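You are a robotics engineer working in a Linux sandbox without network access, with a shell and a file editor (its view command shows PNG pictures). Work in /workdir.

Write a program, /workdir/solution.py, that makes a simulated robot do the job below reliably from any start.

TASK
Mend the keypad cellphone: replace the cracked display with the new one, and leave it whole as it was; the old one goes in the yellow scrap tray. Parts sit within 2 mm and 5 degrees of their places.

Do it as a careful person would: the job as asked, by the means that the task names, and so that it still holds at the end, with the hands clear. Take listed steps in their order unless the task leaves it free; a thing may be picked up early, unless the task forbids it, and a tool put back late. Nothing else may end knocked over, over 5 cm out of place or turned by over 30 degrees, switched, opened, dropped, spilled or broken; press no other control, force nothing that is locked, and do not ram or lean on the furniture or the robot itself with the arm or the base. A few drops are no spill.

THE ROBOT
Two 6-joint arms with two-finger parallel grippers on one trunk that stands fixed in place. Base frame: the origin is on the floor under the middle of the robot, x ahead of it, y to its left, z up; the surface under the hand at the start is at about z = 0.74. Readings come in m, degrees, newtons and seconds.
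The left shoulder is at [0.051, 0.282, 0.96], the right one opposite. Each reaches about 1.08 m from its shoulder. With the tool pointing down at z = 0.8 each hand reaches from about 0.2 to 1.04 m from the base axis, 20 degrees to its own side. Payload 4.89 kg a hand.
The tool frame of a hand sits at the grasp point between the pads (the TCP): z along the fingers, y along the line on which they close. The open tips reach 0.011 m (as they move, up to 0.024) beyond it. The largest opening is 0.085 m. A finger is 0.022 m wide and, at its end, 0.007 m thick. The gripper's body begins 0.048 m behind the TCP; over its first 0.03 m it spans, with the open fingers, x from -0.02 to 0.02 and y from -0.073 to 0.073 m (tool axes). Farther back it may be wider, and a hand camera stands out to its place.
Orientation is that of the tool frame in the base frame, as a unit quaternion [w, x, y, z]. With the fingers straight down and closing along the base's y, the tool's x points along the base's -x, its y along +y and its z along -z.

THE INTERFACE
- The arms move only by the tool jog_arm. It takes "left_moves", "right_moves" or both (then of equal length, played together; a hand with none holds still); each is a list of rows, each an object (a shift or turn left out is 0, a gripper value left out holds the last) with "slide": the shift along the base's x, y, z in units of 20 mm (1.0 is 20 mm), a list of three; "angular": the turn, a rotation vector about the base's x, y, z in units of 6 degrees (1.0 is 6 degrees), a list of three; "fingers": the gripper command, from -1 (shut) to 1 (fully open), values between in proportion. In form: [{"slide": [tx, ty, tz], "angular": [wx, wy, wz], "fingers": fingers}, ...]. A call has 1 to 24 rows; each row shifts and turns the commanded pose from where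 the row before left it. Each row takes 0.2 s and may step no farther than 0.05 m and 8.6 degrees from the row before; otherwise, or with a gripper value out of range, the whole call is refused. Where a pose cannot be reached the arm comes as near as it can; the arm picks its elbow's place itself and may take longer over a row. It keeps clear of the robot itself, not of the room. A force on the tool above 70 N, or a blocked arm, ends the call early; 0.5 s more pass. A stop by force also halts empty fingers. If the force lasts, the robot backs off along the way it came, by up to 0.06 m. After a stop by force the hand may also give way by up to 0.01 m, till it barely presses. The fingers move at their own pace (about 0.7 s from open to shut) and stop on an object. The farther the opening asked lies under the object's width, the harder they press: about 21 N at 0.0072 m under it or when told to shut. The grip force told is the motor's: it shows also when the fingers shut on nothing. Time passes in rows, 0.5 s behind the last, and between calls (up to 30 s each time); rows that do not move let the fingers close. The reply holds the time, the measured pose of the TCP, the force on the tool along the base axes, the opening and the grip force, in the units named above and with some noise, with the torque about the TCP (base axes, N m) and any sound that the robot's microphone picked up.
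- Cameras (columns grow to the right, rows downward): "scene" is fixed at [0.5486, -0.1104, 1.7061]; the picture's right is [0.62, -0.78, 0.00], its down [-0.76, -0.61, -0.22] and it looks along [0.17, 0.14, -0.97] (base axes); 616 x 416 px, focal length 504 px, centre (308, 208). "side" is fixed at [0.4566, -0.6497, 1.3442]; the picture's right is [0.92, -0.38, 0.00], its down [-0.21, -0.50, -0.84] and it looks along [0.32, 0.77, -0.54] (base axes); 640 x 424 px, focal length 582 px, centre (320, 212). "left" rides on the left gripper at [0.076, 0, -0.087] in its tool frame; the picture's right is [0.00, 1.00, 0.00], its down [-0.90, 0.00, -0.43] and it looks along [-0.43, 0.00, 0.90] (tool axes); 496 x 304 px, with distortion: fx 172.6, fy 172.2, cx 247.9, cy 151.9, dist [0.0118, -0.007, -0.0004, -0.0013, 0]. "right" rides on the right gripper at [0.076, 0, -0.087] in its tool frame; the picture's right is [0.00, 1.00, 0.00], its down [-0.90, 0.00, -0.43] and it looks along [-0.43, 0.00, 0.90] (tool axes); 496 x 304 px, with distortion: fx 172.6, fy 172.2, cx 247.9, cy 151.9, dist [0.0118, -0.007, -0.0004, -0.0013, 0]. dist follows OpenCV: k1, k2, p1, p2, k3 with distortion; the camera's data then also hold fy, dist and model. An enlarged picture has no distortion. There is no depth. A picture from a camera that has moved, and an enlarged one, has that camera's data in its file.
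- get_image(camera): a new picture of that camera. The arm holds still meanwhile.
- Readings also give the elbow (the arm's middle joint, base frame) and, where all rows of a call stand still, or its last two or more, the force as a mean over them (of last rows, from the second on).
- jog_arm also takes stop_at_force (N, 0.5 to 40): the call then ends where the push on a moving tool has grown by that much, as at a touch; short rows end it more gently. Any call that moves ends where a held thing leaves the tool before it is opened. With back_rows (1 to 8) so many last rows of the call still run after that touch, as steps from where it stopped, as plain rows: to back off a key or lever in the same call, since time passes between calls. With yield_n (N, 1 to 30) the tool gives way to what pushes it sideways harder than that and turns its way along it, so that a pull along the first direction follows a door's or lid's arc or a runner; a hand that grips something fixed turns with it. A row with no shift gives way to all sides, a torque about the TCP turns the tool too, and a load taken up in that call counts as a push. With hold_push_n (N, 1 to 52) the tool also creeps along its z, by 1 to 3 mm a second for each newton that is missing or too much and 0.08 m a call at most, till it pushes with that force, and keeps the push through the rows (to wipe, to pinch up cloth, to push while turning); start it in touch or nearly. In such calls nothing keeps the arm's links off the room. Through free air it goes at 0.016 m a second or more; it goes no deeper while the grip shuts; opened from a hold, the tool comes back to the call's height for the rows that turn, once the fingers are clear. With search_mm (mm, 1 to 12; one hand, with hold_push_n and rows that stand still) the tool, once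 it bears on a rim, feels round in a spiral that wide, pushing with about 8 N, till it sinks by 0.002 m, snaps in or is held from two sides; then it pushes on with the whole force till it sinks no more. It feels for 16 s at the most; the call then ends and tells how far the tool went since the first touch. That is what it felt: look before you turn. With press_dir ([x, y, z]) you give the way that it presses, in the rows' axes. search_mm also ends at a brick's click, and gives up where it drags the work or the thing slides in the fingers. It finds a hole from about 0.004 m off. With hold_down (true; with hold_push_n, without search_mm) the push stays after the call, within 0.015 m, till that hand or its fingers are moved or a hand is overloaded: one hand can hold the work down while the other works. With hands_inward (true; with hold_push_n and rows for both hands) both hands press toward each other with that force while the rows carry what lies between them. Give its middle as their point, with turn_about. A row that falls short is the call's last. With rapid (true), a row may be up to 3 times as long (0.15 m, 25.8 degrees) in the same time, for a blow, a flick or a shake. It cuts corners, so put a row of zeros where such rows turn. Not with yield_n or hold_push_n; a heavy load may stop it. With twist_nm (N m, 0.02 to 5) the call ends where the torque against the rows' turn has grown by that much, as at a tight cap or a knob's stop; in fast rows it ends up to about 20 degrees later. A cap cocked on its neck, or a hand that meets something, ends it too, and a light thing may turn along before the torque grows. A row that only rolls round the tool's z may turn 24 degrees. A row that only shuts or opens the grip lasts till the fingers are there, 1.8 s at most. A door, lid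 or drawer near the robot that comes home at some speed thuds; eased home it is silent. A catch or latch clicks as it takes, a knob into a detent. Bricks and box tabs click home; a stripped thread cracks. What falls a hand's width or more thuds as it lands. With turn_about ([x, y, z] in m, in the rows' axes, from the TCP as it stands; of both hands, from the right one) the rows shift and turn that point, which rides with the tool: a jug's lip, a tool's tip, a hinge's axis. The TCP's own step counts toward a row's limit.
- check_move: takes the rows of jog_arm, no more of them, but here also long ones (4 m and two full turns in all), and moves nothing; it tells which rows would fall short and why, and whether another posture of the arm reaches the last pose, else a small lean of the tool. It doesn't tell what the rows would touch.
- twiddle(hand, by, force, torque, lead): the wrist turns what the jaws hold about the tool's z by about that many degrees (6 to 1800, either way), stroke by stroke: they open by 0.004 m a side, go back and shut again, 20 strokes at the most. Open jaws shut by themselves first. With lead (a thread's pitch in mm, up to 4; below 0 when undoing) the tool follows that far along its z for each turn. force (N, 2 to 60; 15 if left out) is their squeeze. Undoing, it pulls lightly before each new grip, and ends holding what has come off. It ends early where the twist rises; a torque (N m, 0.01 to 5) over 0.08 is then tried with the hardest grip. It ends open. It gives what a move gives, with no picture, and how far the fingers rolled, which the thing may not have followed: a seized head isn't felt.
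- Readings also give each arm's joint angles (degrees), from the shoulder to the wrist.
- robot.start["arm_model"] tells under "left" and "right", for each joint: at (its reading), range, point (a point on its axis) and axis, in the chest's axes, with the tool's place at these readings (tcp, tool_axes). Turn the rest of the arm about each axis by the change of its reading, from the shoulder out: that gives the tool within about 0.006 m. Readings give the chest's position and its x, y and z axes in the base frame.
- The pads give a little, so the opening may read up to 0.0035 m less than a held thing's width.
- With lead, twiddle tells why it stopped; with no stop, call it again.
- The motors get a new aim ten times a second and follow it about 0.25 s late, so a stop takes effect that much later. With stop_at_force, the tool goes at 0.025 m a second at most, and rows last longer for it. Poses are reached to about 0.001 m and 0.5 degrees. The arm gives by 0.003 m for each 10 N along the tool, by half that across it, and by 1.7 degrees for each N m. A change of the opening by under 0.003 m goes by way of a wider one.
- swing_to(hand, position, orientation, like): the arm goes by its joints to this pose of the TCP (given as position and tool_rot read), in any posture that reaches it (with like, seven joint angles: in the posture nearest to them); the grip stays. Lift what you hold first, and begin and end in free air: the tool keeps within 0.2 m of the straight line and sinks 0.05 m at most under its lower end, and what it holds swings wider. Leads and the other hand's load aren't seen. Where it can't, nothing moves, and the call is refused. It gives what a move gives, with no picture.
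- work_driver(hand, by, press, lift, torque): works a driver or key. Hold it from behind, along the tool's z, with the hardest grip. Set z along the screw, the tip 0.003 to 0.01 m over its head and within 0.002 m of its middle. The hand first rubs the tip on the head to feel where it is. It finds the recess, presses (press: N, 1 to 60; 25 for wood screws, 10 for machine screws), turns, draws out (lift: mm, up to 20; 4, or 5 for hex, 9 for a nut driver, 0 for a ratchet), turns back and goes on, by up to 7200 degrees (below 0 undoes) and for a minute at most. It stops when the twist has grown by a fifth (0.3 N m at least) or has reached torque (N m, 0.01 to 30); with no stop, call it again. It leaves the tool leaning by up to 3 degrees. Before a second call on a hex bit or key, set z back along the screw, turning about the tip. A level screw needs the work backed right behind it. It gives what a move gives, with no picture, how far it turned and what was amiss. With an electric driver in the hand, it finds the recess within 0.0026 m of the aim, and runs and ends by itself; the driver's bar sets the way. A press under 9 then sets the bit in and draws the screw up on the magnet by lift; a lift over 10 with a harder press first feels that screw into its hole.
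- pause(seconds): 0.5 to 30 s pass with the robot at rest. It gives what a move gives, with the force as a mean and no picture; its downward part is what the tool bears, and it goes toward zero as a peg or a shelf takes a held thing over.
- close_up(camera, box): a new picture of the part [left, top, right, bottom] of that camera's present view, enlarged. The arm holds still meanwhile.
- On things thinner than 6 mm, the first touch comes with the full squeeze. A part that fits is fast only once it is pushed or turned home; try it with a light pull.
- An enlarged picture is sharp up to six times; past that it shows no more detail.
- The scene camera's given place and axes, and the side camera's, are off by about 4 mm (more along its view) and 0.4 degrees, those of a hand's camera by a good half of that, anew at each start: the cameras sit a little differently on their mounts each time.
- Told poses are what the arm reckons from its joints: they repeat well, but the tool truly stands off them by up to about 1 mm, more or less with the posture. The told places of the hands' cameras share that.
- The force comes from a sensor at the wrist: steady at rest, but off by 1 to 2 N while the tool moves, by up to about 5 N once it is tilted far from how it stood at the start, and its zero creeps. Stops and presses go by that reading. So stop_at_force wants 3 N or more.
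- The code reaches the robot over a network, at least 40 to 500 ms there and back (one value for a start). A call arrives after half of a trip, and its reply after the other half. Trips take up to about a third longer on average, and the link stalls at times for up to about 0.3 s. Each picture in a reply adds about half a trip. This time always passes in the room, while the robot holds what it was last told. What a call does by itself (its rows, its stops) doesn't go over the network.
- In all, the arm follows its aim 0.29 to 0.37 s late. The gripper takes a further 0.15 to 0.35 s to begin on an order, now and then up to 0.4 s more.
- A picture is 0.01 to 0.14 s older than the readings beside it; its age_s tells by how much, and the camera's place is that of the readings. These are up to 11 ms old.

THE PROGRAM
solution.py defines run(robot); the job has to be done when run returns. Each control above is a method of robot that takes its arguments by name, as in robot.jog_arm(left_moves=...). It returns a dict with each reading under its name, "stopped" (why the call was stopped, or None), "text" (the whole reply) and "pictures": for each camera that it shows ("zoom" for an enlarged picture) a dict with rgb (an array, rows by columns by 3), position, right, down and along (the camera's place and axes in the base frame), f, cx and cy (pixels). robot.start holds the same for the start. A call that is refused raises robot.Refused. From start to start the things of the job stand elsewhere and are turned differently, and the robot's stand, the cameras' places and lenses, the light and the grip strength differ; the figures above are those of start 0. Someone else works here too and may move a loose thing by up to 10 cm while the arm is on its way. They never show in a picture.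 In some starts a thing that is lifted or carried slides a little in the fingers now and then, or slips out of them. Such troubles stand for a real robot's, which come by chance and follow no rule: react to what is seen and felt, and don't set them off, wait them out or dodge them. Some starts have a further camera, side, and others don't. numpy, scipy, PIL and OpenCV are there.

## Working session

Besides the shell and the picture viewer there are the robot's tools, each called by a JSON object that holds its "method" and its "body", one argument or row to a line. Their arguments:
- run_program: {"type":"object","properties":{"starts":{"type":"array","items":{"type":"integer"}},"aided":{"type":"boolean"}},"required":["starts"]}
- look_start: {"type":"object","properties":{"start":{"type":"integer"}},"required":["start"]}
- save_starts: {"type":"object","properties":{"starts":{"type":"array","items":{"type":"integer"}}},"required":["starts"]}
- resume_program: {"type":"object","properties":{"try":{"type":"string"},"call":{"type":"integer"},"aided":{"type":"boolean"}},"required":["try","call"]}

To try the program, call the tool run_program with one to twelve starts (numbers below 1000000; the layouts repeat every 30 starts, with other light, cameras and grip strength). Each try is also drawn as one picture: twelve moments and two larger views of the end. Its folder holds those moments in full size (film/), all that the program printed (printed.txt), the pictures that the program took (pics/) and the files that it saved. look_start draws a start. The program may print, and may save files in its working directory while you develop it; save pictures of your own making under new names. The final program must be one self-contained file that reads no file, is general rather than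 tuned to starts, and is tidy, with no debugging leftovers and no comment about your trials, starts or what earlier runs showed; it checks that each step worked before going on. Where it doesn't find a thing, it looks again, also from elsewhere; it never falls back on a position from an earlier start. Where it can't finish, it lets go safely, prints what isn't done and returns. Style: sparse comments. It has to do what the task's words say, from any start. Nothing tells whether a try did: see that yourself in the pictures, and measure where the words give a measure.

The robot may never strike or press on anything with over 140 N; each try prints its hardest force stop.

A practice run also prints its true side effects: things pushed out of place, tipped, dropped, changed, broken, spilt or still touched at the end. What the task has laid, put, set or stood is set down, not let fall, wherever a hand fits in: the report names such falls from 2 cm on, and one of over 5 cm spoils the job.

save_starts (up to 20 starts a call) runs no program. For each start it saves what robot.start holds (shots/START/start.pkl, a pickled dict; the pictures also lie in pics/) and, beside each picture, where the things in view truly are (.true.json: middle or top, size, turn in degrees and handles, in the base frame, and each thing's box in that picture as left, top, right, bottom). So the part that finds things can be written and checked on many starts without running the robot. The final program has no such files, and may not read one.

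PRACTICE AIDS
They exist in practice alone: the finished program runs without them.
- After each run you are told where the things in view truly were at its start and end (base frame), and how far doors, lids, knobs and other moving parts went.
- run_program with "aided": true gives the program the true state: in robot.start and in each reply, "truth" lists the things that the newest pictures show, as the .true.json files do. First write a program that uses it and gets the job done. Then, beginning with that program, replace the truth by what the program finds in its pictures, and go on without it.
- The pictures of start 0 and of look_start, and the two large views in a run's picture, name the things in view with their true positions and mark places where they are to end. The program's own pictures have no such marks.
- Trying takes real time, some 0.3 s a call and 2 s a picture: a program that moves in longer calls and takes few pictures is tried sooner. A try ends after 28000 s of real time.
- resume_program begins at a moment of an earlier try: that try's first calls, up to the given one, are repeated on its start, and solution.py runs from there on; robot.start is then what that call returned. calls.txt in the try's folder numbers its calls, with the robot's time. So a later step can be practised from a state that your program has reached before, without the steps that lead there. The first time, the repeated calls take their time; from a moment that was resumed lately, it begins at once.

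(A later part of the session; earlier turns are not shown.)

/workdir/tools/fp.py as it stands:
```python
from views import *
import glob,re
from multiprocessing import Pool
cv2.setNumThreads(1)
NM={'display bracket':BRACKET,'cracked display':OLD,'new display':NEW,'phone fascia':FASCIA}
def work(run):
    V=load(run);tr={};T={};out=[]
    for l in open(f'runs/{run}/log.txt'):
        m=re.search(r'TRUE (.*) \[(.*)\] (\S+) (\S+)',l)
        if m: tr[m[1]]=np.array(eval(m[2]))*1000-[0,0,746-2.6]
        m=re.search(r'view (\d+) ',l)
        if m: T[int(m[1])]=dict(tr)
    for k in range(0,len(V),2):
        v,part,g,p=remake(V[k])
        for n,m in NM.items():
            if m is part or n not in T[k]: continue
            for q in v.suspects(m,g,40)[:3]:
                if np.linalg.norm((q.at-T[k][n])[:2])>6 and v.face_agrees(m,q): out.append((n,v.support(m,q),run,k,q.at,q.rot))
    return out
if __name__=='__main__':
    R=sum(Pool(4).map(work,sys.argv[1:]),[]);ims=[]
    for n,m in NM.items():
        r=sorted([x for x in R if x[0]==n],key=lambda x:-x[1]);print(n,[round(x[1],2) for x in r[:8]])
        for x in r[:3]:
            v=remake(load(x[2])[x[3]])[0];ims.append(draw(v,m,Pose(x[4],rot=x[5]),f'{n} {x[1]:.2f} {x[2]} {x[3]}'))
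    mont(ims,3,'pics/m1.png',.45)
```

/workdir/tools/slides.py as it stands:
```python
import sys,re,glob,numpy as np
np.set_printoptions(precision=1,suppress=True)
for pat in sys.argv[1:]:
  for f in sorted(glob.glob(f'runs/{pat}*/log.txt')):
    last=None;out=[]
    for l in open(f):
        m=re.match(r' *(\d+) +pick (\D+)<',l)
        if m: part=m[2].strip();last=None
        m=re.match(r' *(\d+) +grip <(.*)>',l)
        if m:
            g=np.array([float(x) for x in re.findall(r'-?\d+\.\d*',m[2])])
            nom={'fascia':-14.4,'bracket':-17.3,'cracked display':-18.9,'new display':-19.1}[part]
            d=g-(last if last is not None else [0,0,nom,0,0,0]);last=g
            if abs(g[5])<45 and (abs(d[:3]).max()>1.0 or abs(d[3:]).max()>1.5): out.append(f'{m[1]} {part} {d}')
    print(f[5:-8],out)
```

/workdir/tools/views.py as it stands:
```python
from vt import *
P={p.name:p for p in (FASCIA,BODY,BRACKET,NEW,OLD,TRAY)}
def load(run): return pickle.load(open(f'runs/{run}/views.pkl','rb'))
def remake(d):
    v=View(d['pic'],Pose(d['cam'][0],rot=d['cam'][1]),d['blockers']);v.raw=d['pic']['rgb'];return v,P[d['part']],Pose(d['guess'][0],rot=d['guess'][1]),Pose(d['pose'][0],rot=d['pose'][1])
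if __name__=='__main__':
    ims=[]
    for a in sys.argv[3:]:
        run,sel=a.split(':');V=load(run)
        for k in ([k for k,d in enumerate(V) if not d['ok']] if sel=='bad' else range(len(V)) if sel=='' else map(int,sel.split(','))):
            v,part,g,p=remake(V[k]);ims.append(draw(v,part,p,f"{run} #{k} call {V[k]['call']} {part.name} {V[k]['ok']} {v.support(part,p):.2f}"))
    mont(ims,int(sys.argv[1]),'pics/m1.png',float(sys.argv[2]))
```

View /workdir/pics/m1.png

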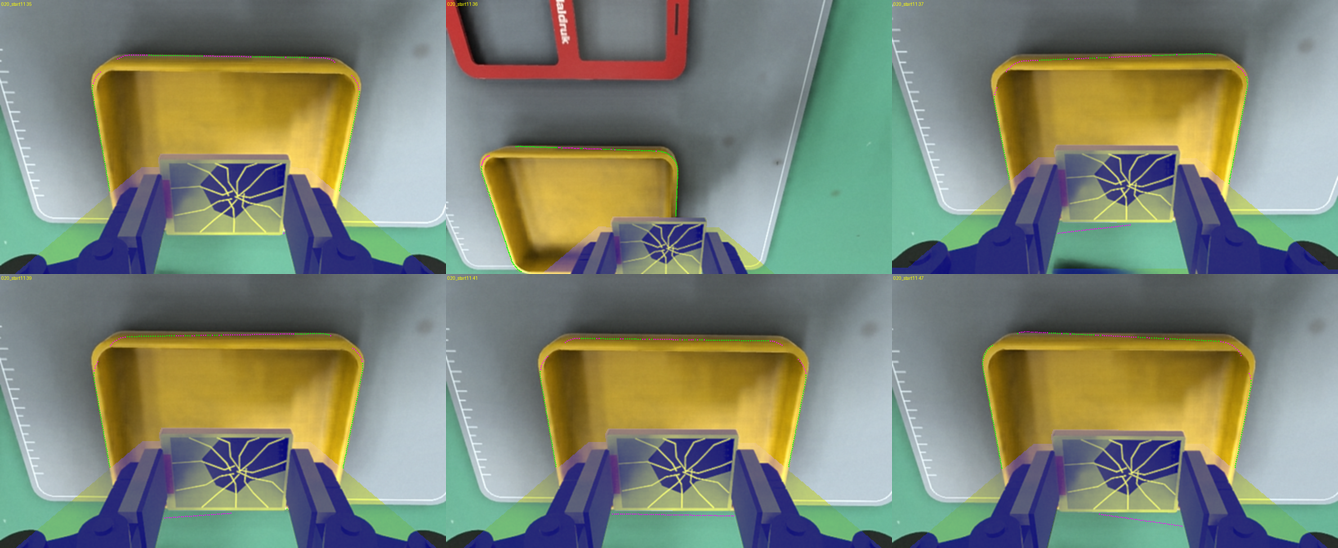

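{"method": "run_program", "body": {
  "starts": [43,44,45,46,47,48,49,50,53,54,55,57],
  "aided": true
}}

```text
start 43: the program ran to its end; ended at 323 s after 224 calls; force stops 0; side effects: none; picture: runs/022_start43/film.png
truly, at the start (base frame, m): keypad middle [0.577, 0.025, 0.778], turned -90.0 degrees; new display middle [0.57, 0.145, 0.756], turned -90.0 degrees; display bracket middle [0.631, 0.025, 0.777], turned -90.0 degrees; phone fascia middle [0.605, 0.025, 0.777], turned -90.0 degrees; cracked display middle [0.631, 0.025, 0.776], turned -90.0 degrees; scrap top [0.605, -0.178, 0.75], turned -90.0 degrees; pink polishing cloth middle [0.59, -0.394, 0.758], its own corners [[0.593, -0.475, 0.741], [0.529, -0.381, 0.741], [0.558, -0.283, 0.752], [0.635, -0.447, 0.741]], 38% lying open; yellow scrap tray middle [0.605, -0.178, 0.757], turned -90.0 degrees; clamped keypad phone middle [0.613, 0.025, 0.761], turned -90.0 degrees; grey repair mat middle [0.615, 0.025, 0.747], turned -90.0 degrees; yellow screen cloth middle [0.584, 0.471, 0.76], its own corners [[0.622, 0.464, 0.741], [0.572, 0.553, 0.741], [0.542, 0.41, 0.745], [0.592, 0.353, 0.742]], 22% lying open; purple lens cloth middle [0.793, -0.46, 0.754], its own corners [[0.819, -0.426, 0.741], [0.78, -0.346, 0.741], [0.655, -0.45, 0.757], [0.773, -0.511, 0.741]], 44% lying open
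truly, at the end (base frame, m): keypad middle [0.576, 0.025, 0.778], turned -90.0 degrees; new display middle [0.631, 0.025, 0.776], turned -90.0 degrees; display bracket middle [0.631, 0.025, 0.777], turned -90.0 degrees; phone fascia middle [0.605, 0.025, 0.777], turned -90.0 degrees; cracked display middle [0.606, -0.178, 0.752], turned -90.0 degrees; scrap top [0.605, -0.178, 0.75], turned -90.0 degrees; clamped keypad phone middle [0.612, 0.025, 0.761], turned -90.0 degrees; grey repair mat middle [0.615, 0.025, 0.747], turned -90.0 degrees; yellow scrap tray middle [0.605, -0.178, 0.757], turned -90.0 degrees; display change leaflet middle [0.887, -0.011, 0.873], turned -96.0 degrees; yellow screen cloth middle [0.584, 0.471, 0.76], its own corners [[0.622, 0.464, 0.741], [0.572, 0.553, 0.741], [0.542, 0.41, 0.745], [0.592, 0.353, 0.742]], 22% lying open
[224] The phone is mended.

start 44: the program ran to its end; ended at 296 s after 231 calls; force stops 0; side effects: none; picture: runs/022_start44/film.png
truly, at the start (base frame, m): keypad middle [0.677, 0.025, 0.778], turned -90.0 degrees; new display middle [0.67, 0.145, 0.756], turned -90.0 degrees; display bracket middle [0.731, 0.025, 0.777], turned -90.0 degrees; phone fascia middle [0.705, 0.025, 0.777], turned -90.0 degrees; cracked display middle [0.731, 0.025, 0.776], turned -90.0 degrees; scrap top [0.705, -0.178, 0.75], turned -90.0 degrees; yellow scrap tray middle [0.705, -0.178, 0.757], turned -90.0 degrees; yellow screen cloth middle [0.684, 0.471, 0.76], its own corners [[0.722, 0.464, 0.741], [0.672, 0.553, 0.741], [0.642, 0.41, 0.745], [0.692, 0.353, 0.742]], 22% lying open; pink polishing cloth middle [0.69, -0.394, 0.758], its own corners [[0.693, -0.475, 0.741], [0.629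, -0.381, 0.741], [0.658, -0.283, 0.752], [0.735, -0.447, 0.741]], 38% lying open; clamped keypad phone middle [0.713, 0.025, 0.761], turned -90.0 degrees; grey repair mat middle [0.715, 0.025, 0.747], turned -90.0 degrees; orange dusting cloth middle [0.929, 0.464, 0.757], its own corners [[0.901, 0.391, 0.752], [0.856, 0.455, 0.741], [0.893, 0.589, 0.744], [1.048, 0.478, 0.741]], 37% lying open; display change leaflet middle [0.992, -0.011, 0.873], turned -94.0 degrees
truly, at the end (base frame, m): keypad middle [0.676, 0.025, 0.778], turned -90.0 degrees; new display middle [0.731, 0.025, 0.776], turned -90.0 degrees; display bracket middle [0.731, 0.025, 0.777], turned -90.0 degrees; phone fascia middle [0.705, 0.025, 0.777], turned -90.0 degrees; cracked display middle [0.707, -0.178, 0.752], turned -90.0 degrees; scrap top [0.705, -0.178, 0.75], turned -90.0 degrees; clamped keypad phone middle [0.712, 0.025, 0.761], turned -90.0 degrees; grey repair mat middle [0.715, 0.025, 0.747], turned -90.0 degrees; yellow scrap tray middle [0.705, -0.178, 0.757], turned -90.0 degrees; display change leaflet middle [0.992, -0.011, 0.873], turned -94.0 degrees
[231] The phone is mended.

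start 45: the program ran to its end; ended at 297 s after 232 calls; force stops 0; side effects: none; picture: runs/022_start45/film.png
truly, at the start (base frame, m): keypad middle [0.727, 0.125, 0.778], turned -90.0 degrees; new display middle [0.72, 0.245, 0.756], turned -90.0 degrees; display bracket middle [0.781, 0.125, 0.777], turned -90.0 degrees; phone fascia middle [0.755, 0.125, 0.777], turned -90.0 degrees; cracked display middle [0.781, 0.125, 0.776], turned -90.0 degrees; scrap top [0.755, -0.078, 0.75], turned -90.0 degrees; yellow scrap tray middle [0.755, -0.078, 0.757], turned -90.0 degrees; pink polishing cloth middle [0.74, -0.294, 0.758], its own corners [[0.743, -0.375, 0.741], [0.679, -0.281, 0.741], [0.708, -0.183, 0.752], [0.785, -0.347, 0.741]], 38% lying open; clamped keypad phone middle [0.763, 0.125, 0.761], turned -90.0 degrees; grey repair mat middle [0.765, 0.125, 0.747], turned -90.0 degrees; yellow screen cloth middle [0.734, 0.571, 0.76], its own corners [[0.772, 0.564, 0.741], [0.722, 0.653, 0.741], [0.692, 0.51, 0.745], [0.742, 0.453, 0.742]], 22% lying open
truly, at the end (base frame, m): keypad middle [0.726, 0.125, 0.778], turned -90.0 degrees; new display middle [0.781, 0.125, 0.776], turned -90.0 degrees; display bracket middle [0.781, 0.125, 0.777], turned -90.0 degrees; phone fascia middle [0.755, 0.125, 0.777], turned -90.0 degrees; cracked display middle [0.757, -0.078, 0.752], turned -90.0 degrees; scrap top [0.755, -0.078, 0.75], turned -90.0 degrees; clamped keypad phone middle [0.762, 0.125, 0.761], turned -90.0 degrees; grey repair mat middle [0.765, 0.125, 0.747], turned -90.0 degrees; yellow scrap tray middle [0.755, -0.078, 0.757], turned -90.0 degrees; display change leaflet middle [1.04, 0.068, 0.873], turned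 -96.0 degrees
[232] The phone is mended.

start 46: the program ran to its end; ended at 290 s after 223 calls; force stops 0; side effects: none; picture: runs/022_start46/film.png
truly, at the start (base frame, m): keypad middle [0.727, 0.075, 0.778], turned -90.0 degrees; new display middle [0.72, 0.195, 0.756], turned -90.0 degrees; display bracket middle [0.781, 0.075, 0.777], turned -90.0 degrees; phone fascia middle [0.755, 0.075, 0.777], turned -90.0 degrees; cracked display middle [0.781, 0.075, 0.776], turned -90.0 degrees; scrap top [0.755, -0.128, 0.75], turned -90.0 degrees; yellow scrap tray middle [0.755, -0.128, 0.757], turned -90.0 degrees; yellow screen cloth middle [0.734, 0.521, 0.76], its own corners [[0.772, 0.514, 0.741], [0.722, 0.603, 0.741], [0.692, 0.46, 0.745], [0.742, 0.403, 0.742]], 22% lying open; pink polishing cloth middle [0.74, -0.344, 0.758], its own corners [[0.743, -0.425, 0.741], [0.679, -0.331, 0.741], [0.708, -0.233, 0.752], [0.785, -0.397, 0.741]], 38% lying open; clamped keypad phone middle [0.763, 0.075, 0.761], turned -90.0 degrees; grey repair mat middle [0.765, 0.075, 0.747], turned -90.0 degrees
truly, at the end (base frame, m): keypad middle [0.726, 0.075, 0.778], turned -90.0 degrees; new display middle [0.781, 0.075, 0.776], turned -90.0 degrees; display bracket middle [0.781, 0.075, 0.777], turned -90.0 degrees; phone fascia middle [0.755, 0.075, 0.777], turned -90.0 degrees; cracked display middle [0.758, -0.128, 0.752], turned -90.0 degrees; scrap top [0.755, -0.128, 0.75], turned -90.0 degrees; clamped keypad phone middle [0.762, 0.075, 0.761], turned -90.0 degrees; grey repair mat middle [0.765, 0.075, 0.747], turned -90.0 degrees; yellow scrap tray middle [0.755, -0.128, 0.757], turned -90.0 degrees; display change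 leaflet middle [1.052, 0.058, 0.873], turned -91.0 degrees
[223] The phone is mended.

start 47: the program ran to its end; ended at 347 s after 226 calls; force stops 0; side effects: none; picture: runs/022_start47/film.png
truly, at the start (base frame, m): keypad middle [0.627, 0.075, 0.778], turned -90.0 degrees; new display middle [0.62, 0.195, 0.756], turned -90.0 degrees; display bracket middle [0.681, 0.075, 0.777], turned -90.0 degrees; phone fascia middle [0.655, 0.075, 0.777], turned -90.0 degrees; cracked display middle [0.681, 0.075, 0.776], turned -90.0 degrees; scrap top [0.655, -0.128, 0.75], turned -90.0 degrees; yellow screen cloth middle [0.634, 0.521, 0.76], its own corners [[0.672, 0.514, 0.741], [0.622, 0.603, 0.741], [0.592, 0.46, 0.745], [0.642, 0.403, 0.742]], 22% lying open; yellow scrap tray middle [0.655, -0.128, 0.757], turned -90.0 degrees; clamped keypad phone middle [0.663, 0.075, 0.761], turned -90.0 degrees; pink polishing cloth middle [0.64, -0.344, 0.758], its own corners [[0.643, -0.425, 0.741], [0.579, -0.331, 0.741], [0.608, -0.233, 0.752], [0.685, -0.397, 0.741]], 38% lying open; grey repair mat middle [0.665, 0.075, 0.747], turned -90.0 degrees; display change leaflet middle [0.922, 0.13, 0.873], turned -83.0 degrees; orange dusting cloth middle [0.879, 0.514, 0.757], its own corners [[0.851, 0.441, 0.752], [0.806, 0.505, 0.741], [0.843, 0.639, 0.744], [0.998, 0.528, 0.741]], 37% lying open
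truly, at the end (base frame, m): keypad middle [0.626, 0.075, 0.778], turned -90.0 degrees; new display middle [0.681, 0.075, 0.776], turned -90.0 degrees; display bracket middle [0.681, 0.075, 0.777], turned -90.0 degrees; phone fascia middle [0.655, 0.075, 0.777], turned -90.0 degrees; cracked display middle [0.657, -0.128, 0.752], turned -90.0 degrees; scrap top [0.655, -0.128, 0.75], turned -90.0 degrees; clamped keypad phone middle [0.662, 0.075, 0.761], turned -90.0 degrees; grey repair mat middle [0.665, 0.075, 0.747], turned -90.0 degrees; yellow scrap tray middle [0.655, -0.128, 0.757], turned -90.0 degrees; display change leaflet middle [0.922, 0.13, 0.873], turned -83.0 degrees; pink polishing cloth middle [0.64, -0.344, 0.758], its own corners [[0.643, -0.425, 0.741], [0.579, -0.331, 0.741], [0.608, -0.233, 0.752], [0.685, -0.397, 0.741]], 38% lying open
[226] The phone is mended.

start 48: the program ran to its end; ended at 335 s after 225 calls; force stops 0; side effects: none; picture: runs/022_start48/film.png
truly, at the start (base frame, m): keypad middle [0.727, -0.025, 0.778], turned -90.0 degrees; new display middle [0.72, 0.095, 0.756], turned -90.0 degrees; display bracket middle [0.781, -0.025, 0.777], turned -90.0 degrees; phone fascia middle [0.755, -0.025, 0.777], turned -90.0 degrees; cracked display middle [0.781, -0.025, 0.776], turned -90.0 degrees; scrap top [0.755, -0.228, 0.75], turned -90.0 degrees; pink polishing cloth middle [0.74, -0.444, 0.758], its own corners [[0.743, -0.524, 0.741], [0.68, -0.43, 0.741], [0.709, -0.333, 0.752], [0.785, -0.497, 0.741]], 38% lying open; yellow scrap tray middle [0.755, -0.228, 0.757], turned -90.0 degrees; clamped keypad phone middle [0.763, -0.025, 0.761], turned -90.0 degrees; yellow screen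 cloth middle [0.734, 0.421, 0.76], its own corners [[0.772, 0.414, 0.741], [0.722, 0.503, 0.741], [0.691, 0.361, 0.745], [0.742, 0.303, 0.742]], 22% lying open
truly, at the end (base frame, m): keypad middle [0.726, -0.025, 0.778], turned -90.0 degrees; new display middle [0.781, -0.025, 0.776], turned -90.0 degrees; display bracket middle [0.781, -0.025, 0.777], turned -89.0 degrees; phone fascia middle [0.755, -0.025, 0.777], turned -90.0 degrees; cracked display middle [0.758, -0.228, 0.752], turned -90.0 degrees; scrap top [0.755, -0.228, 0.75], turned -90.0 degrees; clamped keypad phone middle [0.762, -0.025, 0.761], turned -90.0 degrees; grey repair mat middle [0.765, -0.025, 0.747], turned -90.0 degrees; yellow scrap tray middle [0.755, -0.228, 0.757], turned -90.0 degrees; display change leaflet middle [1.017, 0.051, 0.873], turned -94.0 degrees
[225] The phone is mended.

start 49: the program ran to its end; ended at 453 s after 276 calls; force stops 0; side effects: none; picture: runs/022_start49/film.png
truly, at the start (base frame, m): keypad middle [0.577, -0.025, 0.778], turned -90.0 degrees; new display middle [0.57, 0.095, 0.756], turned -90.0 degrees; display bracket middle [0.631, -0.025, 0.777], turned -90.0 degrees; phone fascia middle [0.605, -0.025, 0.777], turned -90.0 degrees; cracked display middle [0.631, -0.025, 0.776], turned -90.0 degrees; scrap top [0.605, -0.228, 0.75], turned -90.0 degrees; pink polishing cloth middle [0.59, -0.444, 0.758], its own corners [[0.593, -0.524, 0.741], [0.53, -0.43, 0.741], [0.559, -0.333, 0.752], [0.635, -0.497, 0.741]], 38% lying open; yellow screen cloth middle [0.584, 0.421, 0.76], its own corners [[0.622, 0.414, 0.741], [0.572, 0.503, 0.741], [0.541, 0.36, 0.745], [0.592, 0.303, 0.742]], 22% lying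 open; yellow scrap tray middle [0.605, -0.228, 0.757], turned -90.0 degrees; purple lens cloth middle [0.793, -0.51, 0.754], its own corners [[0.819, -0.476, 0.741], [0.78, -0.396, 0.741], [0.655, -0.499, 0.757], [0.773, -0.561, 0.741]], 44% lying open; orange dusting cloth middle [0.829, 0.415, 0.757], its own corners [[0.801, 0.342, 0.752], [0.756, 0.406, 0.741], [0.793, 0.539, 0.744], [0.948, 0.429, 0.741]], 37% lying open; display change leaflet middle [0.862, -0.134, 0.873], turned -91.0 degrees; clamped keypad phone middle [0.613, -0.025, 0.761], turned -90.0 degrees; grey repair mat middle [0.615, -0.025, 0.747], turned -90.0 degrees
truly, at the end (base frame, m): keypad middle [0.576, -0.025, 0.778], turned -90.0 degrees; new display middle [0.631, -0.025, 0.776], turned -90.0 degrees; display bracket middle [0.631, -0.024, 0.777], turned -90.0 degrees; phone fascia middle [0.605, -0.025, 0.777], turned -90.0 degrees; cracked display middle [0.608, -0.228, 0.752], turned -90.0 degrees; scrap top [0.605, -0.228, 0.75], turned -90.0 degrees; clamped keypad phone middle [0.612, -0.025, 0.761], turned -90.0 degrees; grey repair mat middle [0.615, -0.025, 0.747], turned -90.0 degrees; yellow scrap tray middle [0.605, -0.228, 0.757], turned -90.0 degrees; display change leaflet middle [0.862, -0.134, 0.873], turned -91.0 degrees; yellow screen cloth middle [0.584, 0.421, 0.76], its own corners [[0.622, 0.414, 0.741], [0.572, 0.503, 0.741], [0.541, 0.36, 0.745], [0.592, 0.303, 0.742]], 22% lying open
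[172] Trouble: the bracket is not in the fingers.
[276] The phone is mended.

start 50: the program ran to its end; ended at 328 s after 225 calls; force stops 0; side effects: none; picture: runs/022_start50/film.png
truly, at the start (base frame, m): keypad middle [0.627, 0.125, 0.778], turned -90.0 degrees; new display middle [0.62, 0.245, 0.756], turned -90.0 degrees; display bracket middle [0.681, 0.125, 0.777], turned -90.0 degrees; phone fascia middle [0.655, 0.125, 0.777], turned -90.0 degrees; cracked display middle [0.681, 0.125, 0.776], turned -90.0 degrees; scrap top [0.655, -0.078, 0.75], turned -90.0 degrees; yellow scrap tray middle [0.655, -0.078, 0.757], turned -90.0 degrees; pink polishing cloth middle [0.64, -0.294, 0.758], its own corners [[0.643, -0.375, 0.741], [0.579, -0.281, 0.741], [0.608, -0.183, 0.752], [0.685, -0.347, 0.741]], 38% lying open; yellow screen cloth middle [0.634, 0.571, 0.76], its own corners [[0.672, 0.564, 0.741], [0.622, 0.653, 0.741], [0.592, 0.51, 0.745], [0.642, 0.453, 0.742]], 22% lying open; clamped keypad phone middle [0.663, 0.125, 0.761], turned -90.0 degrees; orange dusting cloth middle [0.879, 0.564, 0.757], its own corners [[0.851, 0.491, 0.752], [0.806, 0.555, 0.741], [0.843, 0.689, 0.744], [0.998, 0.578, 0.741]], 37% lying open; grey repair mat middle [0.665, 0.125, 0.747], turned -90.0 degrees; display change leaflet middle [0.939, 0.074, 0.873], turned -89.0 degrees
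truly, at the end (base frame, m): keypad middle [0.626, 0.125, 0.778], turned -90.0 degrees; new display middle [0.681, 0.125, 0.776], turned -90.0 degrees; display bracket middle [0.681, 0.125, 0.777], turned -90.0 degrees; phone fascia middle [0.655, 0.125, 0.777], turned -90.0 degrees; cracked display middle [0.658, -0.078, 0.752], turned -90.0 degrees; scrap top [0.655, -0.078, 0.75], turned -90.0 degrees; clamped keypad phone middle [0.662, 0.125, 0.761], turned -90.0 degrees; grey repair mat middle [0.665, 0.125, 0.747], turned -90.0 degrees; yellow scrap tray middle [0.655, -0.078, 0.757], turned -90.0 degrees; display change leaflet middle [0.939, 0.074, 0.873], turned -89.0 degrees; pink polishing cloth middle [0.64, -0.294, 0.758], its own corners [[0.643, -0.375, 0.741], [0.579, -0.281, 0.741], [0.608, -0.183, 0.752], [0.685, -0.347, 0.741]], 38% lying open
[225] The phone is mended.

start 53: the program ran to its end; ended at 312 s after 219 calls; force stops 0; side effects: none; picture: runs/022_start53/film.png
truly, at the start (base frame, m): keypad middle [0.577, 0.125, 0.778], turned -90.0 degrees; new display middle [0.57, 0.245, 0.756], turned -90.0 degrees; display bracket middle [0.631, 0.125, 0.777], turned -90.0 degrees; phone fascia middle [0.605, 0.125, 0.777], turned -90.0 degrees; cracked display middle [0.631, 0.125, 0.776], turned -90.0 degrees; scrap top [0.605, -0.078, 0.75], turned -90.0 degrees; yellow scrap tray middle [0.605, -0.078, 0.757], turned -90.0 degrees; pink polishing cloth middle [0.59, -0.294, 0.758], its own corners [[0.593, -0.375, 0.741], [0.529, -0.281, 0.741], [0.558, -0.183, 0.752], [0.635, -0.347, 0.741]], 38% lying open; yellow screen cloth middle [0.584, 0.571, 0.76], its own corners [[0.622, 0.564, 0.741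], [0.572, 0.653, 0.741], [0.542, 0.51, 0.745], [0.592, 0.453, 0.742]], 22% lying open; purple lens cloth middle [0.793, -0.36, 0.754], its own corners [[0.819, -0.326, 0.741], [0.78, -0.246, 0.741], [0.655, -0.35, 0.757], [0.773, -0.411, 0.741]], 44% lying open; clamped keypad phone middle [0.613, 0.125, 0.761], turned -90.0 degrees; grey repair mat middle [0.615, 0.125, 0.747], turned -90.0 degrees; display change leaflet middle [0.886, 0.161, 0.873], turned -90.0 degrees
truly, at the end (base frame, m): keypad middle [0.576, 0.125, 0.778], turned -90.0 degrees; new display middle [0.631, 0.125, 0.776], turned -90.0 degrees; display bracket middle [0.631, 0.125, 0.777], turned -90.0 degrees; phone fascia middle [0.605, 0.125, 0.777], turned -90.0 degrees; cracked display middle [0.607, -0.078, 0.752], turned -90.0 degrees; scrap top [0.605, -0.078, 0.75], turned -90.0 degrees; clamped keypad phone middle [0.612, 0.125, 0.761], turned -90.0 degrees; grey repair mat middle [0.615, 0.125, 0.747], turned -90.0 degrees; yellow scrap tray middle [0.605, -0.078, 0.757], turned -90.0 degrees; display change leaflet middle [0.886, 0.161, 0.873], turned -90.0 degrees; pink polishing cloth middle [0.59, -0.294, 0.758], its own corners [[0.593, -0.375, 0.741], [0.529, -0.281, 0.741], [0.558, -0.183, 0.752], [0.635, -0.347, 0.741]], 38% lying open
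[219] The phone is mended.

start 54: the program ran to its end; ended at 331 s after 220 calls; force stops 0; side effects: none; picture: runs/022_start54/film.png
truly, at the start (base frame, m): keypad middle [0.627, 0.025, 0.778], turned -90.0 degrees; new display middle [0.62, 0.145, 0.756], turned -90.0 degrees; display bracket middle [0.681, 0.025, 0.777], turned -90.0 degrees; phone fascia middle [0.655, 0.025, 0.777], turned -90.0 degrees; cracked display middle [0.681, 0.025, 0.776], turned -90.0 degrees; scrap top [0.655, -0.178, 0.75], turned -90.0 degrees; yellow scrap tray middle [0.655, -0.178, 0.757], turned -90.0 degrees; pink polishing cloth middle [0.64, -0.394, 0.758], its own corners [[0.643, -0.475, 0.741], [0.579, -0.381, 0.741], [0.608, -0.283, 0.752], [0.685, -0.447, 0.741]], 38% lying open; purple lens cloth middle [0.843, -0.46, 0.754], its own corners [[0.869, -0.426, 0.741], [0.83, -0.346, 0.741], [0.705, -0.45, 0.757], [0.823, -0.511, 0.741]], 44% lying open; yellow screen cloth middle [0.634, 0.471, 0.76], its own corners [[0.672, 0.464, 0.741], [0.622, 0.553, 0.741], [0.592, 0.41, 0.745], [0.642, 0.353, 0.742]], 22% lying open; clamped keypad phone middle [0.663, 0.025, 0.761], turned -90.0 degrees; display change leaflet middle [0.931, 0.136, 0.873], turned -90.0 degrees; grey repair mat middle [0.665, 0.025, 0.747], turned -90.0 degrees
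truly, at the end (base frame, m): keypad middle [0.626, 0.025, 0.778], turned -90.0 degrees; new display middle [0.681, 0.025, 0.776], turned -90.0 degrees; display bracket middle [0.681, 0.025, 0.777], turned -90.0 degrees; phone fascia middle [0.655, 0.025, 0.777], turned -90.0 degrees; cracked display middle [0.657, -0.178, 0.752], turned -90.0 degrees; scrap top [0.655, -0.178, 0.75], turned -90.0 degrees; clamped keypad phone middle [0.662, 0.025, 0.761], turned -90.0 degrees; grey repair mat middle [0.665, 0.025, 0.747], turned -90.0 degrees; yellow scrap tray middle [0.655, -0.178, 0.757], turned -90.0 degrees; display change leaflet middle [0.931, 0.136, 0.873], turned -90.0 degrees; yellow screen cloth middle [0.634, 0.471, 0.76], its own corners [[0.672, 0.464, 0.741], [0.622, 0.553, 0.741], [0.592, 0.41, 0.745], [0.642, 0.353, 0.742]], 22% lying open
[220] The phone is mended.

start 55: the program ran to its end; ended at 368 s after 222 calls; force stops 0; side effects: none; picture: runs/022_start55/film.png
truly, at the start (base frame, m): keypad middle [0.727, 0.075, 0.778], turned -90.0 degrees; new display middle [0.72, 0.195, 0.756], turned -90.0 degrees; display bracket middle [0.781, 0.075, 0.777], turned -90.0 degrees; phone fascia middle [0.755, 0.075, 0.777], turned -90.0 degrees; cracked display middle [0.781, 0.075, 0.776], turned -90.0 degrees; scrap top [0.755, -0.128, 0.75], turned -90.0 degrees; yellow screen cloth middle [0.734, 0.521, 0.76], its own corners [[0.772, 0.514, 0.741], [0.722, 0.603, 0.741], [0.692, 0.46, 0.745], [0.742, 0.403, 0.742]], 22% lying open; yellow scrap tray middle [0.755, -0.128, 0.757], turned -90.0 degrees; pink polishing cloth middle [0.74, -0.344, 0.758], its own corners [[0.743, -0.425, 0.741], [0.679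, -0.331, 0.741], [0.708, -0.233, 0.752], [0.785, -0.397, 0.741]], 38% lying open; clamped keypad phone middle [0.763, 0.075, 0.761], turned -90.0 degrees; grey repair mat middle [0.765, 0.075, 0.747], turned -90.0 degrees
truly, at the end (base frame, m): keypad middle [0.726, 0.075, 0.778], turned -90.0 degrees; new display middle [0.781, 0.075, 0.776], turned -90.0 degrees; display bracket middle [0.781, 0.075, 0.777], turned -90.0 degrees; phone fascia middle [0.755, 0.075, 0.777], turned -90.0 degrees; cracked display middle [0.757, -0.128, 0.752], turned -90.0 degrees; scrap top [0.755, -0.128, 0.75], turned -90.0 degrees; clamped keypad phone middle [0.762, 0.075, 0.761], turned -90.0 degrees; grey repair mat middle [0.765, 0.075, 0.747], turned -90.0 degrees; yellow scrap tray middle [0.755, -0.128, 0.757], turned -90.0 degrees; display change leaflet middle [1.025, -0.004, 0.873], turned -91.0 degrees
[222] The phone is mended.

start 57: the program ran to its end; ended at 282 s after 220 calls; force stops 0; side effects: none; picture: runs/022_start57/film.png
truly, at the start (base frame, m): keypad middle [0.577, -0.025, 0.778], turned -90.0 degrees; new display middle [0.57, 0.095, 0.756], turned -90.0 degrees; display bracket middle [0.631, -0.025, 0.777], turned -90.0 degrees; phone fascia middle [0.605, -0.025, 0.777], turned -90.0 degrees; cracked display middle [0.631, -0.025, 0.776], turned -90.0 degrees; scrap top [0.605, -0.228, 0.75], turned -90.0 degrees; yellow scrap tray middle [0.605, -0.228, 0.757], turned -90.0 degrees; yellow screen cloth middle [0.584, 0.421, 0.76], its own corners [[0.622, 0.414, 0.741], [0.572, 0.503, 0.741], [0.542, 0.36, 0.745], [0.592, 0.303, 0.742]], 22% lying open; clamped keypad phone middle [0.613, -0.025,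 0.761], turned -90.0 degrees; grey repair mat middle [0.615, -0.025, 0.747], turned -90.0 degrees; pink polishing cloth middle [0.59, -0.444, 0.758], its own corners [[0.593, -0.525, 0.741], [0.529, -0.431, 0.741], [0.558, -0.333, 0.752], [0.635, -0.497, 0.741]], 38% lying open; orange dusting cloth middle [0.829, 0.414, 0.757], its own corners [[0.801, 0.341, 0.752], [0.756, 0.405, 0.741], [0.793, 0.539, 0.744], [0.948, 0.428, 0.741]], 37% lying open; display change leaflet middle [0.902, -0.061, 0.873], turned -93.0 degrees
truly, at the end (base frame, m): keypad middle [0.576, -0.025, 0.778], turned -90.0 degrees; new display middle [0.631, -0.025, 0.776], turned -90.0 degrees; display bracket middle [0.631, -0.025, 0.777], turned -90.0 degrees; phone fascia middle [0.605, -0.025, 0.777], turned -90.0 degrees; cracked display middle [0.607, -0.228, 0.752], turned -90.0 degrees; scrap top [0.605, -0.228, 0.75], turned -90.0 degrees; clamped keypad phone middle [0.612, -0.025, 0.761], turned -90.0 degrees; grey repair mat middle [0.615, -0.025, 0.747], turned -90.0 degrees; yellow scrap tray middle [0.605, -0.228, 0.757], turned -90.0 degrees; display change leaflet middle [0.902, -0.061, 0.873], turned -93.0 degrees; yellow screen cloth middle [0.584, 0.421, 0.76], its own corners [[0.622, 0.414, 0.741], [0.572, 0.503, 0.741], [0.542, 0.36, 0.745], [0.592, 0.303, 0.742]], 22% lying open
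[220] The phone is mended.
```

View /workdir/runs/022_start49/film.png

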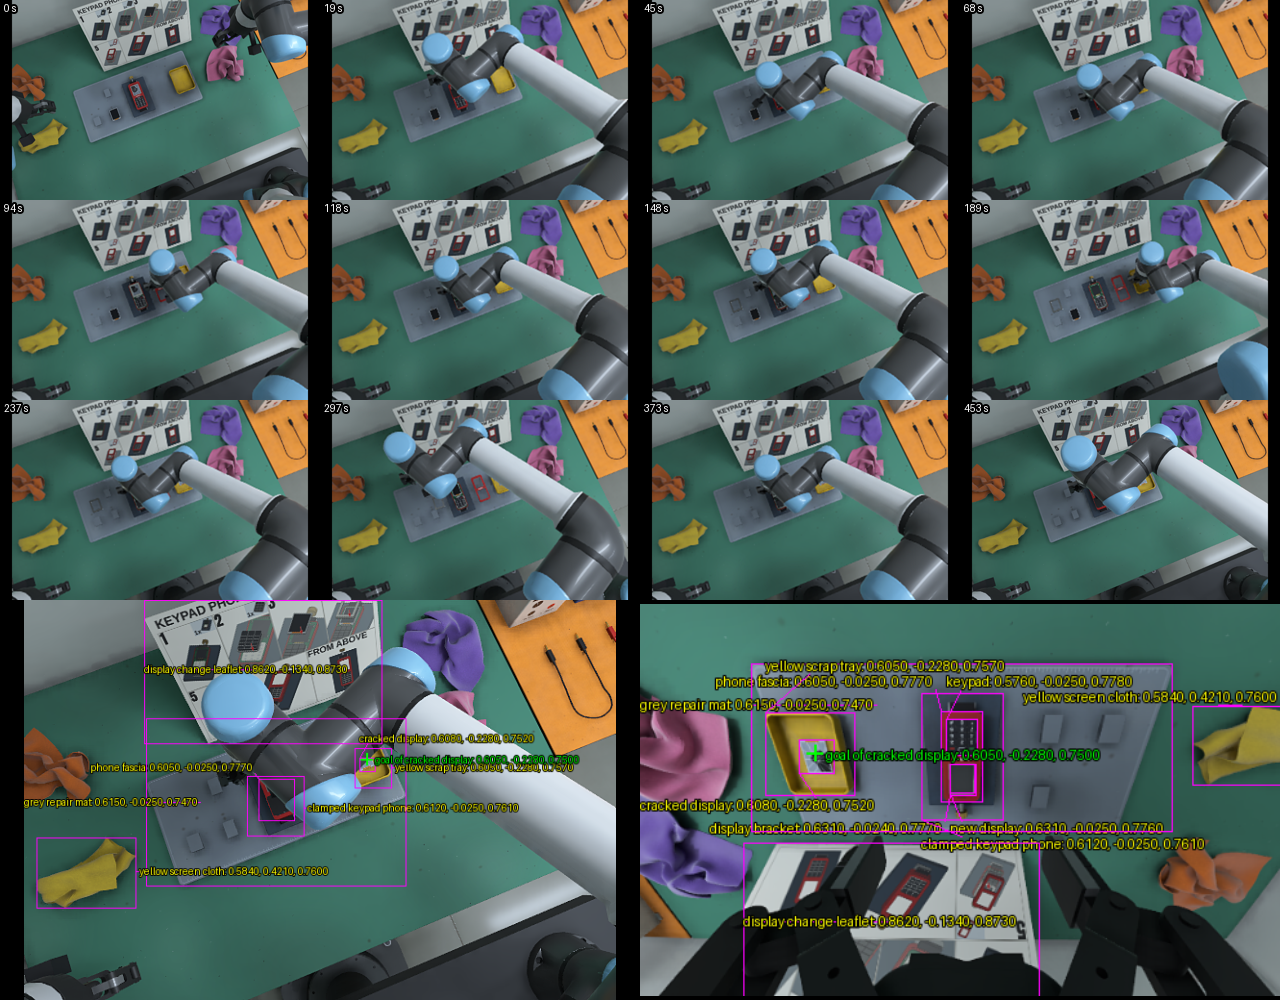

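```bash
cd /workdir; cat /tmp/bash_jobs.1000/b7b6b6ea5092/stdout /tmp/bash_jobs.1000/b7b6b6ea5092/stderr; python3 tools/slides.py 022; grep -h " NO " runs/022*/log.txt | sed 's/  */ /g' | cut -c1-110 | head -30; ls pics | head -50
```

```text
2
022_start43 ['144 new display [ 0.1 -0.   0.   2.7  0.1  0.4]']
022_start44 []
022_start45 ['152 new display [-0.3 -0.1  0.6 -2.3 -0.5  0. ]']
022_start46 ['139 new display [-0.4 -0.2  0.1 -2.1 -0.2 -0.2]']
022_start47 []
022_start48 ['144 new display [ 0.1  0.4  0.2 -2.7 -0.5  0.2]']
022_start49 []
022_start50 ['144 new display [ 0.4  0.   0.  -1.6 -0.   0.2]']
022_start53 []
022_start54 []
022_start55 []
022_start57 ['142 new display [ 0.4  0.   0.1 -1.9  0.1  0.2]']
 157 view 29 bracket NO support 0.05 <[693.16 258.47 4.72] r[-0.19 0.01 -1.46]>
 190 view 35 bracket NO support 0.00 <[640.53 60.67 8.42] r[10.74 -0.08 2.93]>
 131 view 23 new display NO support 0.03 <[708.58 -29.97 -2.32] r[ -0.3 2.4 -179.84]>
m1.png
m2.png
mount21.pkl
mount26.pkl
```

```bash
cd /workdir; ls /tmp/bash_jobs.1000/b7b6b6ea5092/; cat /tmp/bash_jobs.1000/b7b6b6ea5092/stdout /tmp/bash_jobs.1000/b7b6b6ea5092/stderr; ps -eo pid,pgid,pcpu,etime,time,cmd | grep -E "fp.py" | grep -v grep; ls runs | tail -3; wc -l solution.py
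```

```text
pid
rc
stderr
stdout
waiter
2
display bracket [np.float64(0.83), np.float64(0.79), np.float64(0.78), np.float64(0.74), np.float64(0.7), np.float64(0.68), np.float64(0.68), np.float64(0.68)]
cracked display [np.float64(0.77), np.float64(0.76), np.float64(0.54), np.float64(0.51), np.float64(0.49), np.float64(0.47), np.float64(0.43), np.float64(0.43)]
new display [np.float64(0.7), np.float64(0.58), np.float64(0.55), np.float64(0.55), np.float64(0.55), np.float64(0.49), np.float64(0.48), np.float64(0.47)]
phone fascia [np.float64(1.0), np.float64(1.0), np.float64(1.0), np.float64(1.0), np.float64(1.0), np.float64(1.0), np.float64(1.0), np.float64(1.0)]

real	23m39.983s
user	42m45.577s
sys	0m1.009s
022_start54
022_start55
022_start57
925 solution.py
```

```bash
cd /workdir && grep -h "height\|seat error" runs/022*/log.txt | sed 's/  */ /g' | sort -k2,4 | cut -c1-90 | awk '{printf "%s | ", $0; if (NR%2==0) print ""}'; grep -h "view .* new display" runs/022*/log.txt | sed 's/  */ /g' | awk '{printf "%s ", $8}'
```

```text
 182 height bracket -0.05159903660824483 |  194 height bracket -0.061401593629938134 | 
 185 height bracket -0.07618044114703437 |  233 height bracket -0.128591688786436 | 
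 184 height bracket -0.23841780254474543 |  180 height bracket -0.3710899160350216 | 
 182 height bracket -0.3820782973295991 |  184 height bracket -0.40192098096783724 | 
 185 height bracket -0.5372186850334231 |  189 height bracket 0.016504112710421737 | 
 182 height bracket 0.14258915237482128 |  183 height bracket 0.22399035452868077 | 
 210 height fascia -0.045895046247892424 |  211 height fascia -0.1346858155516557 | 
 213 height fascia -0.18248472368889423 |  223 height fascia -0.2717057130556739 | 
 217 height fascia -0.31300664143629575 |  216 height fascia -0.36127698523375784 | 
 211 height fascia -0.4534986669135961 |  216 height fascia -0.4563430032974196 | 
 215 height fascia -0.52670381798292 |  222 height fascia -0.5447861988802316 | 
 214 height fascia -0.6543479533137315 |  267 height fascia -0.7097807074096991 | 
 146 height new display 0.08346896588602704 |  149 height new display -0.04871543406187584 | 
 151 height new display 0.5402535617891076 |  153 height new display -0.030542742752530216 | 
 153 height new display 0.09776489846598935 |  153 height new display 0.2047259247628439 | 
 154 height new display -0.05601841117088213 |  154 height new display -0.13577489846520763 | 
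 154 height new display -0.22138241846385398 |  154 height new display 0.11781095667362251 | 
 155 height new display -0.12191155720075386 |  162 height new display 0.3064177686796299 | 
 179 seat error bracket <[ 9.81 85.26 -24.78] r[10.74 -0.09 2.76]> |  186 seat error bracket <[-0.29 -0.22 0.14] r[-0.01 0.33 -0.03]> | 
 188 seat error bracket <[ 0.32 -0.16 0.18] r[0.06 1.12 0.05]> |  188 seat error bracket <[-0.33 -0.1 0.39] r[0.12 0.48 0.07]> | 
 188 seat error bracket <[0.08 0.21 0.08] r[-0.04 0.33 0.18]> |  189 seat error bracket <[0.07 0.16 0.44] r[ 0.06 0.27 -0.08]> | 
 190 seat error bracket <[ 0.19 -0.13 -0.08] r[-0.04 0.07 0.43]> |  190 seat error bracket <[-0.09 0.01 0.13] r[0.33 0.48 0.23]> | 
 191 seat error bracket <[ 0.15 -0.08 0.06] r[0.02 0.81 0.15]> |  191 seat error bracket <[-0.32 0.06 -0.02] r[ 0. 0.49 -0.22]> | 
 195 seat error bracket <[-0.33 0.03 0.34] r[-0.03 0.6 -0.04]> |  200 seat error bracket <[ 0.03 -0.19 -0.29] r[0.17 0.65 0.08]> | 
 239 seat error bracket <[ 0.1 0.03 -0.04] r[0.16 0.53 0.13]> |  218 seat error fascia <[-0.27 0.16 -0.02] r[-0. 0.27 0.16]> | 
 219 seat error fascia <[-0.11 0.03 -0.04] r[0.12 0.17 0.1 ]> |  219 seat error fascia <[-0.13 -0. -0.04] r[-0.06 0.2 0.17]> | 
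 221 seat error fascia <[-0.15 0.1 -0.05] r[ 0.23 0.18 -0.18]> |  222 seat error fascia <[-0.1 -0.31 -0.12] r[0.07 0.23 0.16]> | 
 223 seat error fascia <[-0.03 0.14 0.11] r[-0.08 0.34 0.12]> |  224 seat error fascia <[ 0.01 0.26 -0.16] r[0.01 0.31 0.09]> | 
 224 seat error fascia <[-0.32 0.26 0.04] r[-0.11 0.19 -0.06]> |  225 seat error fascia <[-0.09 0.06 0.03] r[-0.06 0.43 0.15]> | 
 230 seat error fascia <[ 0.33 -0.22 -0.14] r[ 0.06 0.08 -0. ]> |  231 seat error fascia <[-0.33 0.09 -0.14] r[0.03 0.27 0.07]> | 
 275 seat error fascia <[-0.11 0.24 -0.21] r[0. 0.17 0.17]> |  152 seat error new display <[-0.03 0.13 -0.36] r[-0.1 0.12 -0.03]> | 
 155 seat error new display <[ 0.13 -0.49 -0.21] r[ 0.02 -0.17 0.12]> |  157 seat error new display <[ 0.11 -0.16 -0.38] r[ 0.06 -0.19 -0.39]> | 
 159 seat error new display <[ 0.39 -0.03 0.05] r[-0.11 0.1 -0.1 ]> |  159 seat error new display <[-0.1 -0.16 0.18] r[-0.2 -0.09 0.22]> | 
 159 seat error new display <[-0.23 0.15 0.01] r[-0.07 0.1 0.07]> |  160 seat error new display <[ 0.2 0.29 -0.06] r[ 0.1 -0.04 0.13]> | 
 160 seat error new display <[ 0.39 -0.22 0.12] r[-0.01 0.05 -0.03]> |  160 seat error new display <[-0.05 -0.36 0.32] r[ 0.05 0.12 -0.05]> | 
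 160 seat error new display <[-0.16 0.03 -0.02] r[-0.01 -0.16 -0.06]> |  161 seat error new display <[ 0.01 -0.21 -0.33] r[-0.02 -0.23 0.19]> | 
 168 seat error new display <[ 0.29 -0.02 -0.51] r[-0.06 -0.06 -0.02]> | 1.00 1.00 1.00 1.00 1.00 1.00 1.00 1.00 1.00 1.00 1.00 1.00 1.00 1.00 1.00 1.00 1.00 1.00 1.00 1.00 1.00 1.00 1.00 1.00 1.00 1.00 1.00 1.00 1.00 1.00 1.00 1.00 1.00 1.00 1.00 1.00 1.00 1.00 1.00 1.00 1.00 1.00 1.00 1.00 1.00 1.00 1.00 1.00 1.00 1.00 1.00 1.00 1.00 1.00 1.00 1.00 1.00 1.00 1.00 1.00 0.03 1.00 1.00 1.00 1.00 1.00 1.00 1.00 1.00 1.00 1.00 1.00 1.00 
```

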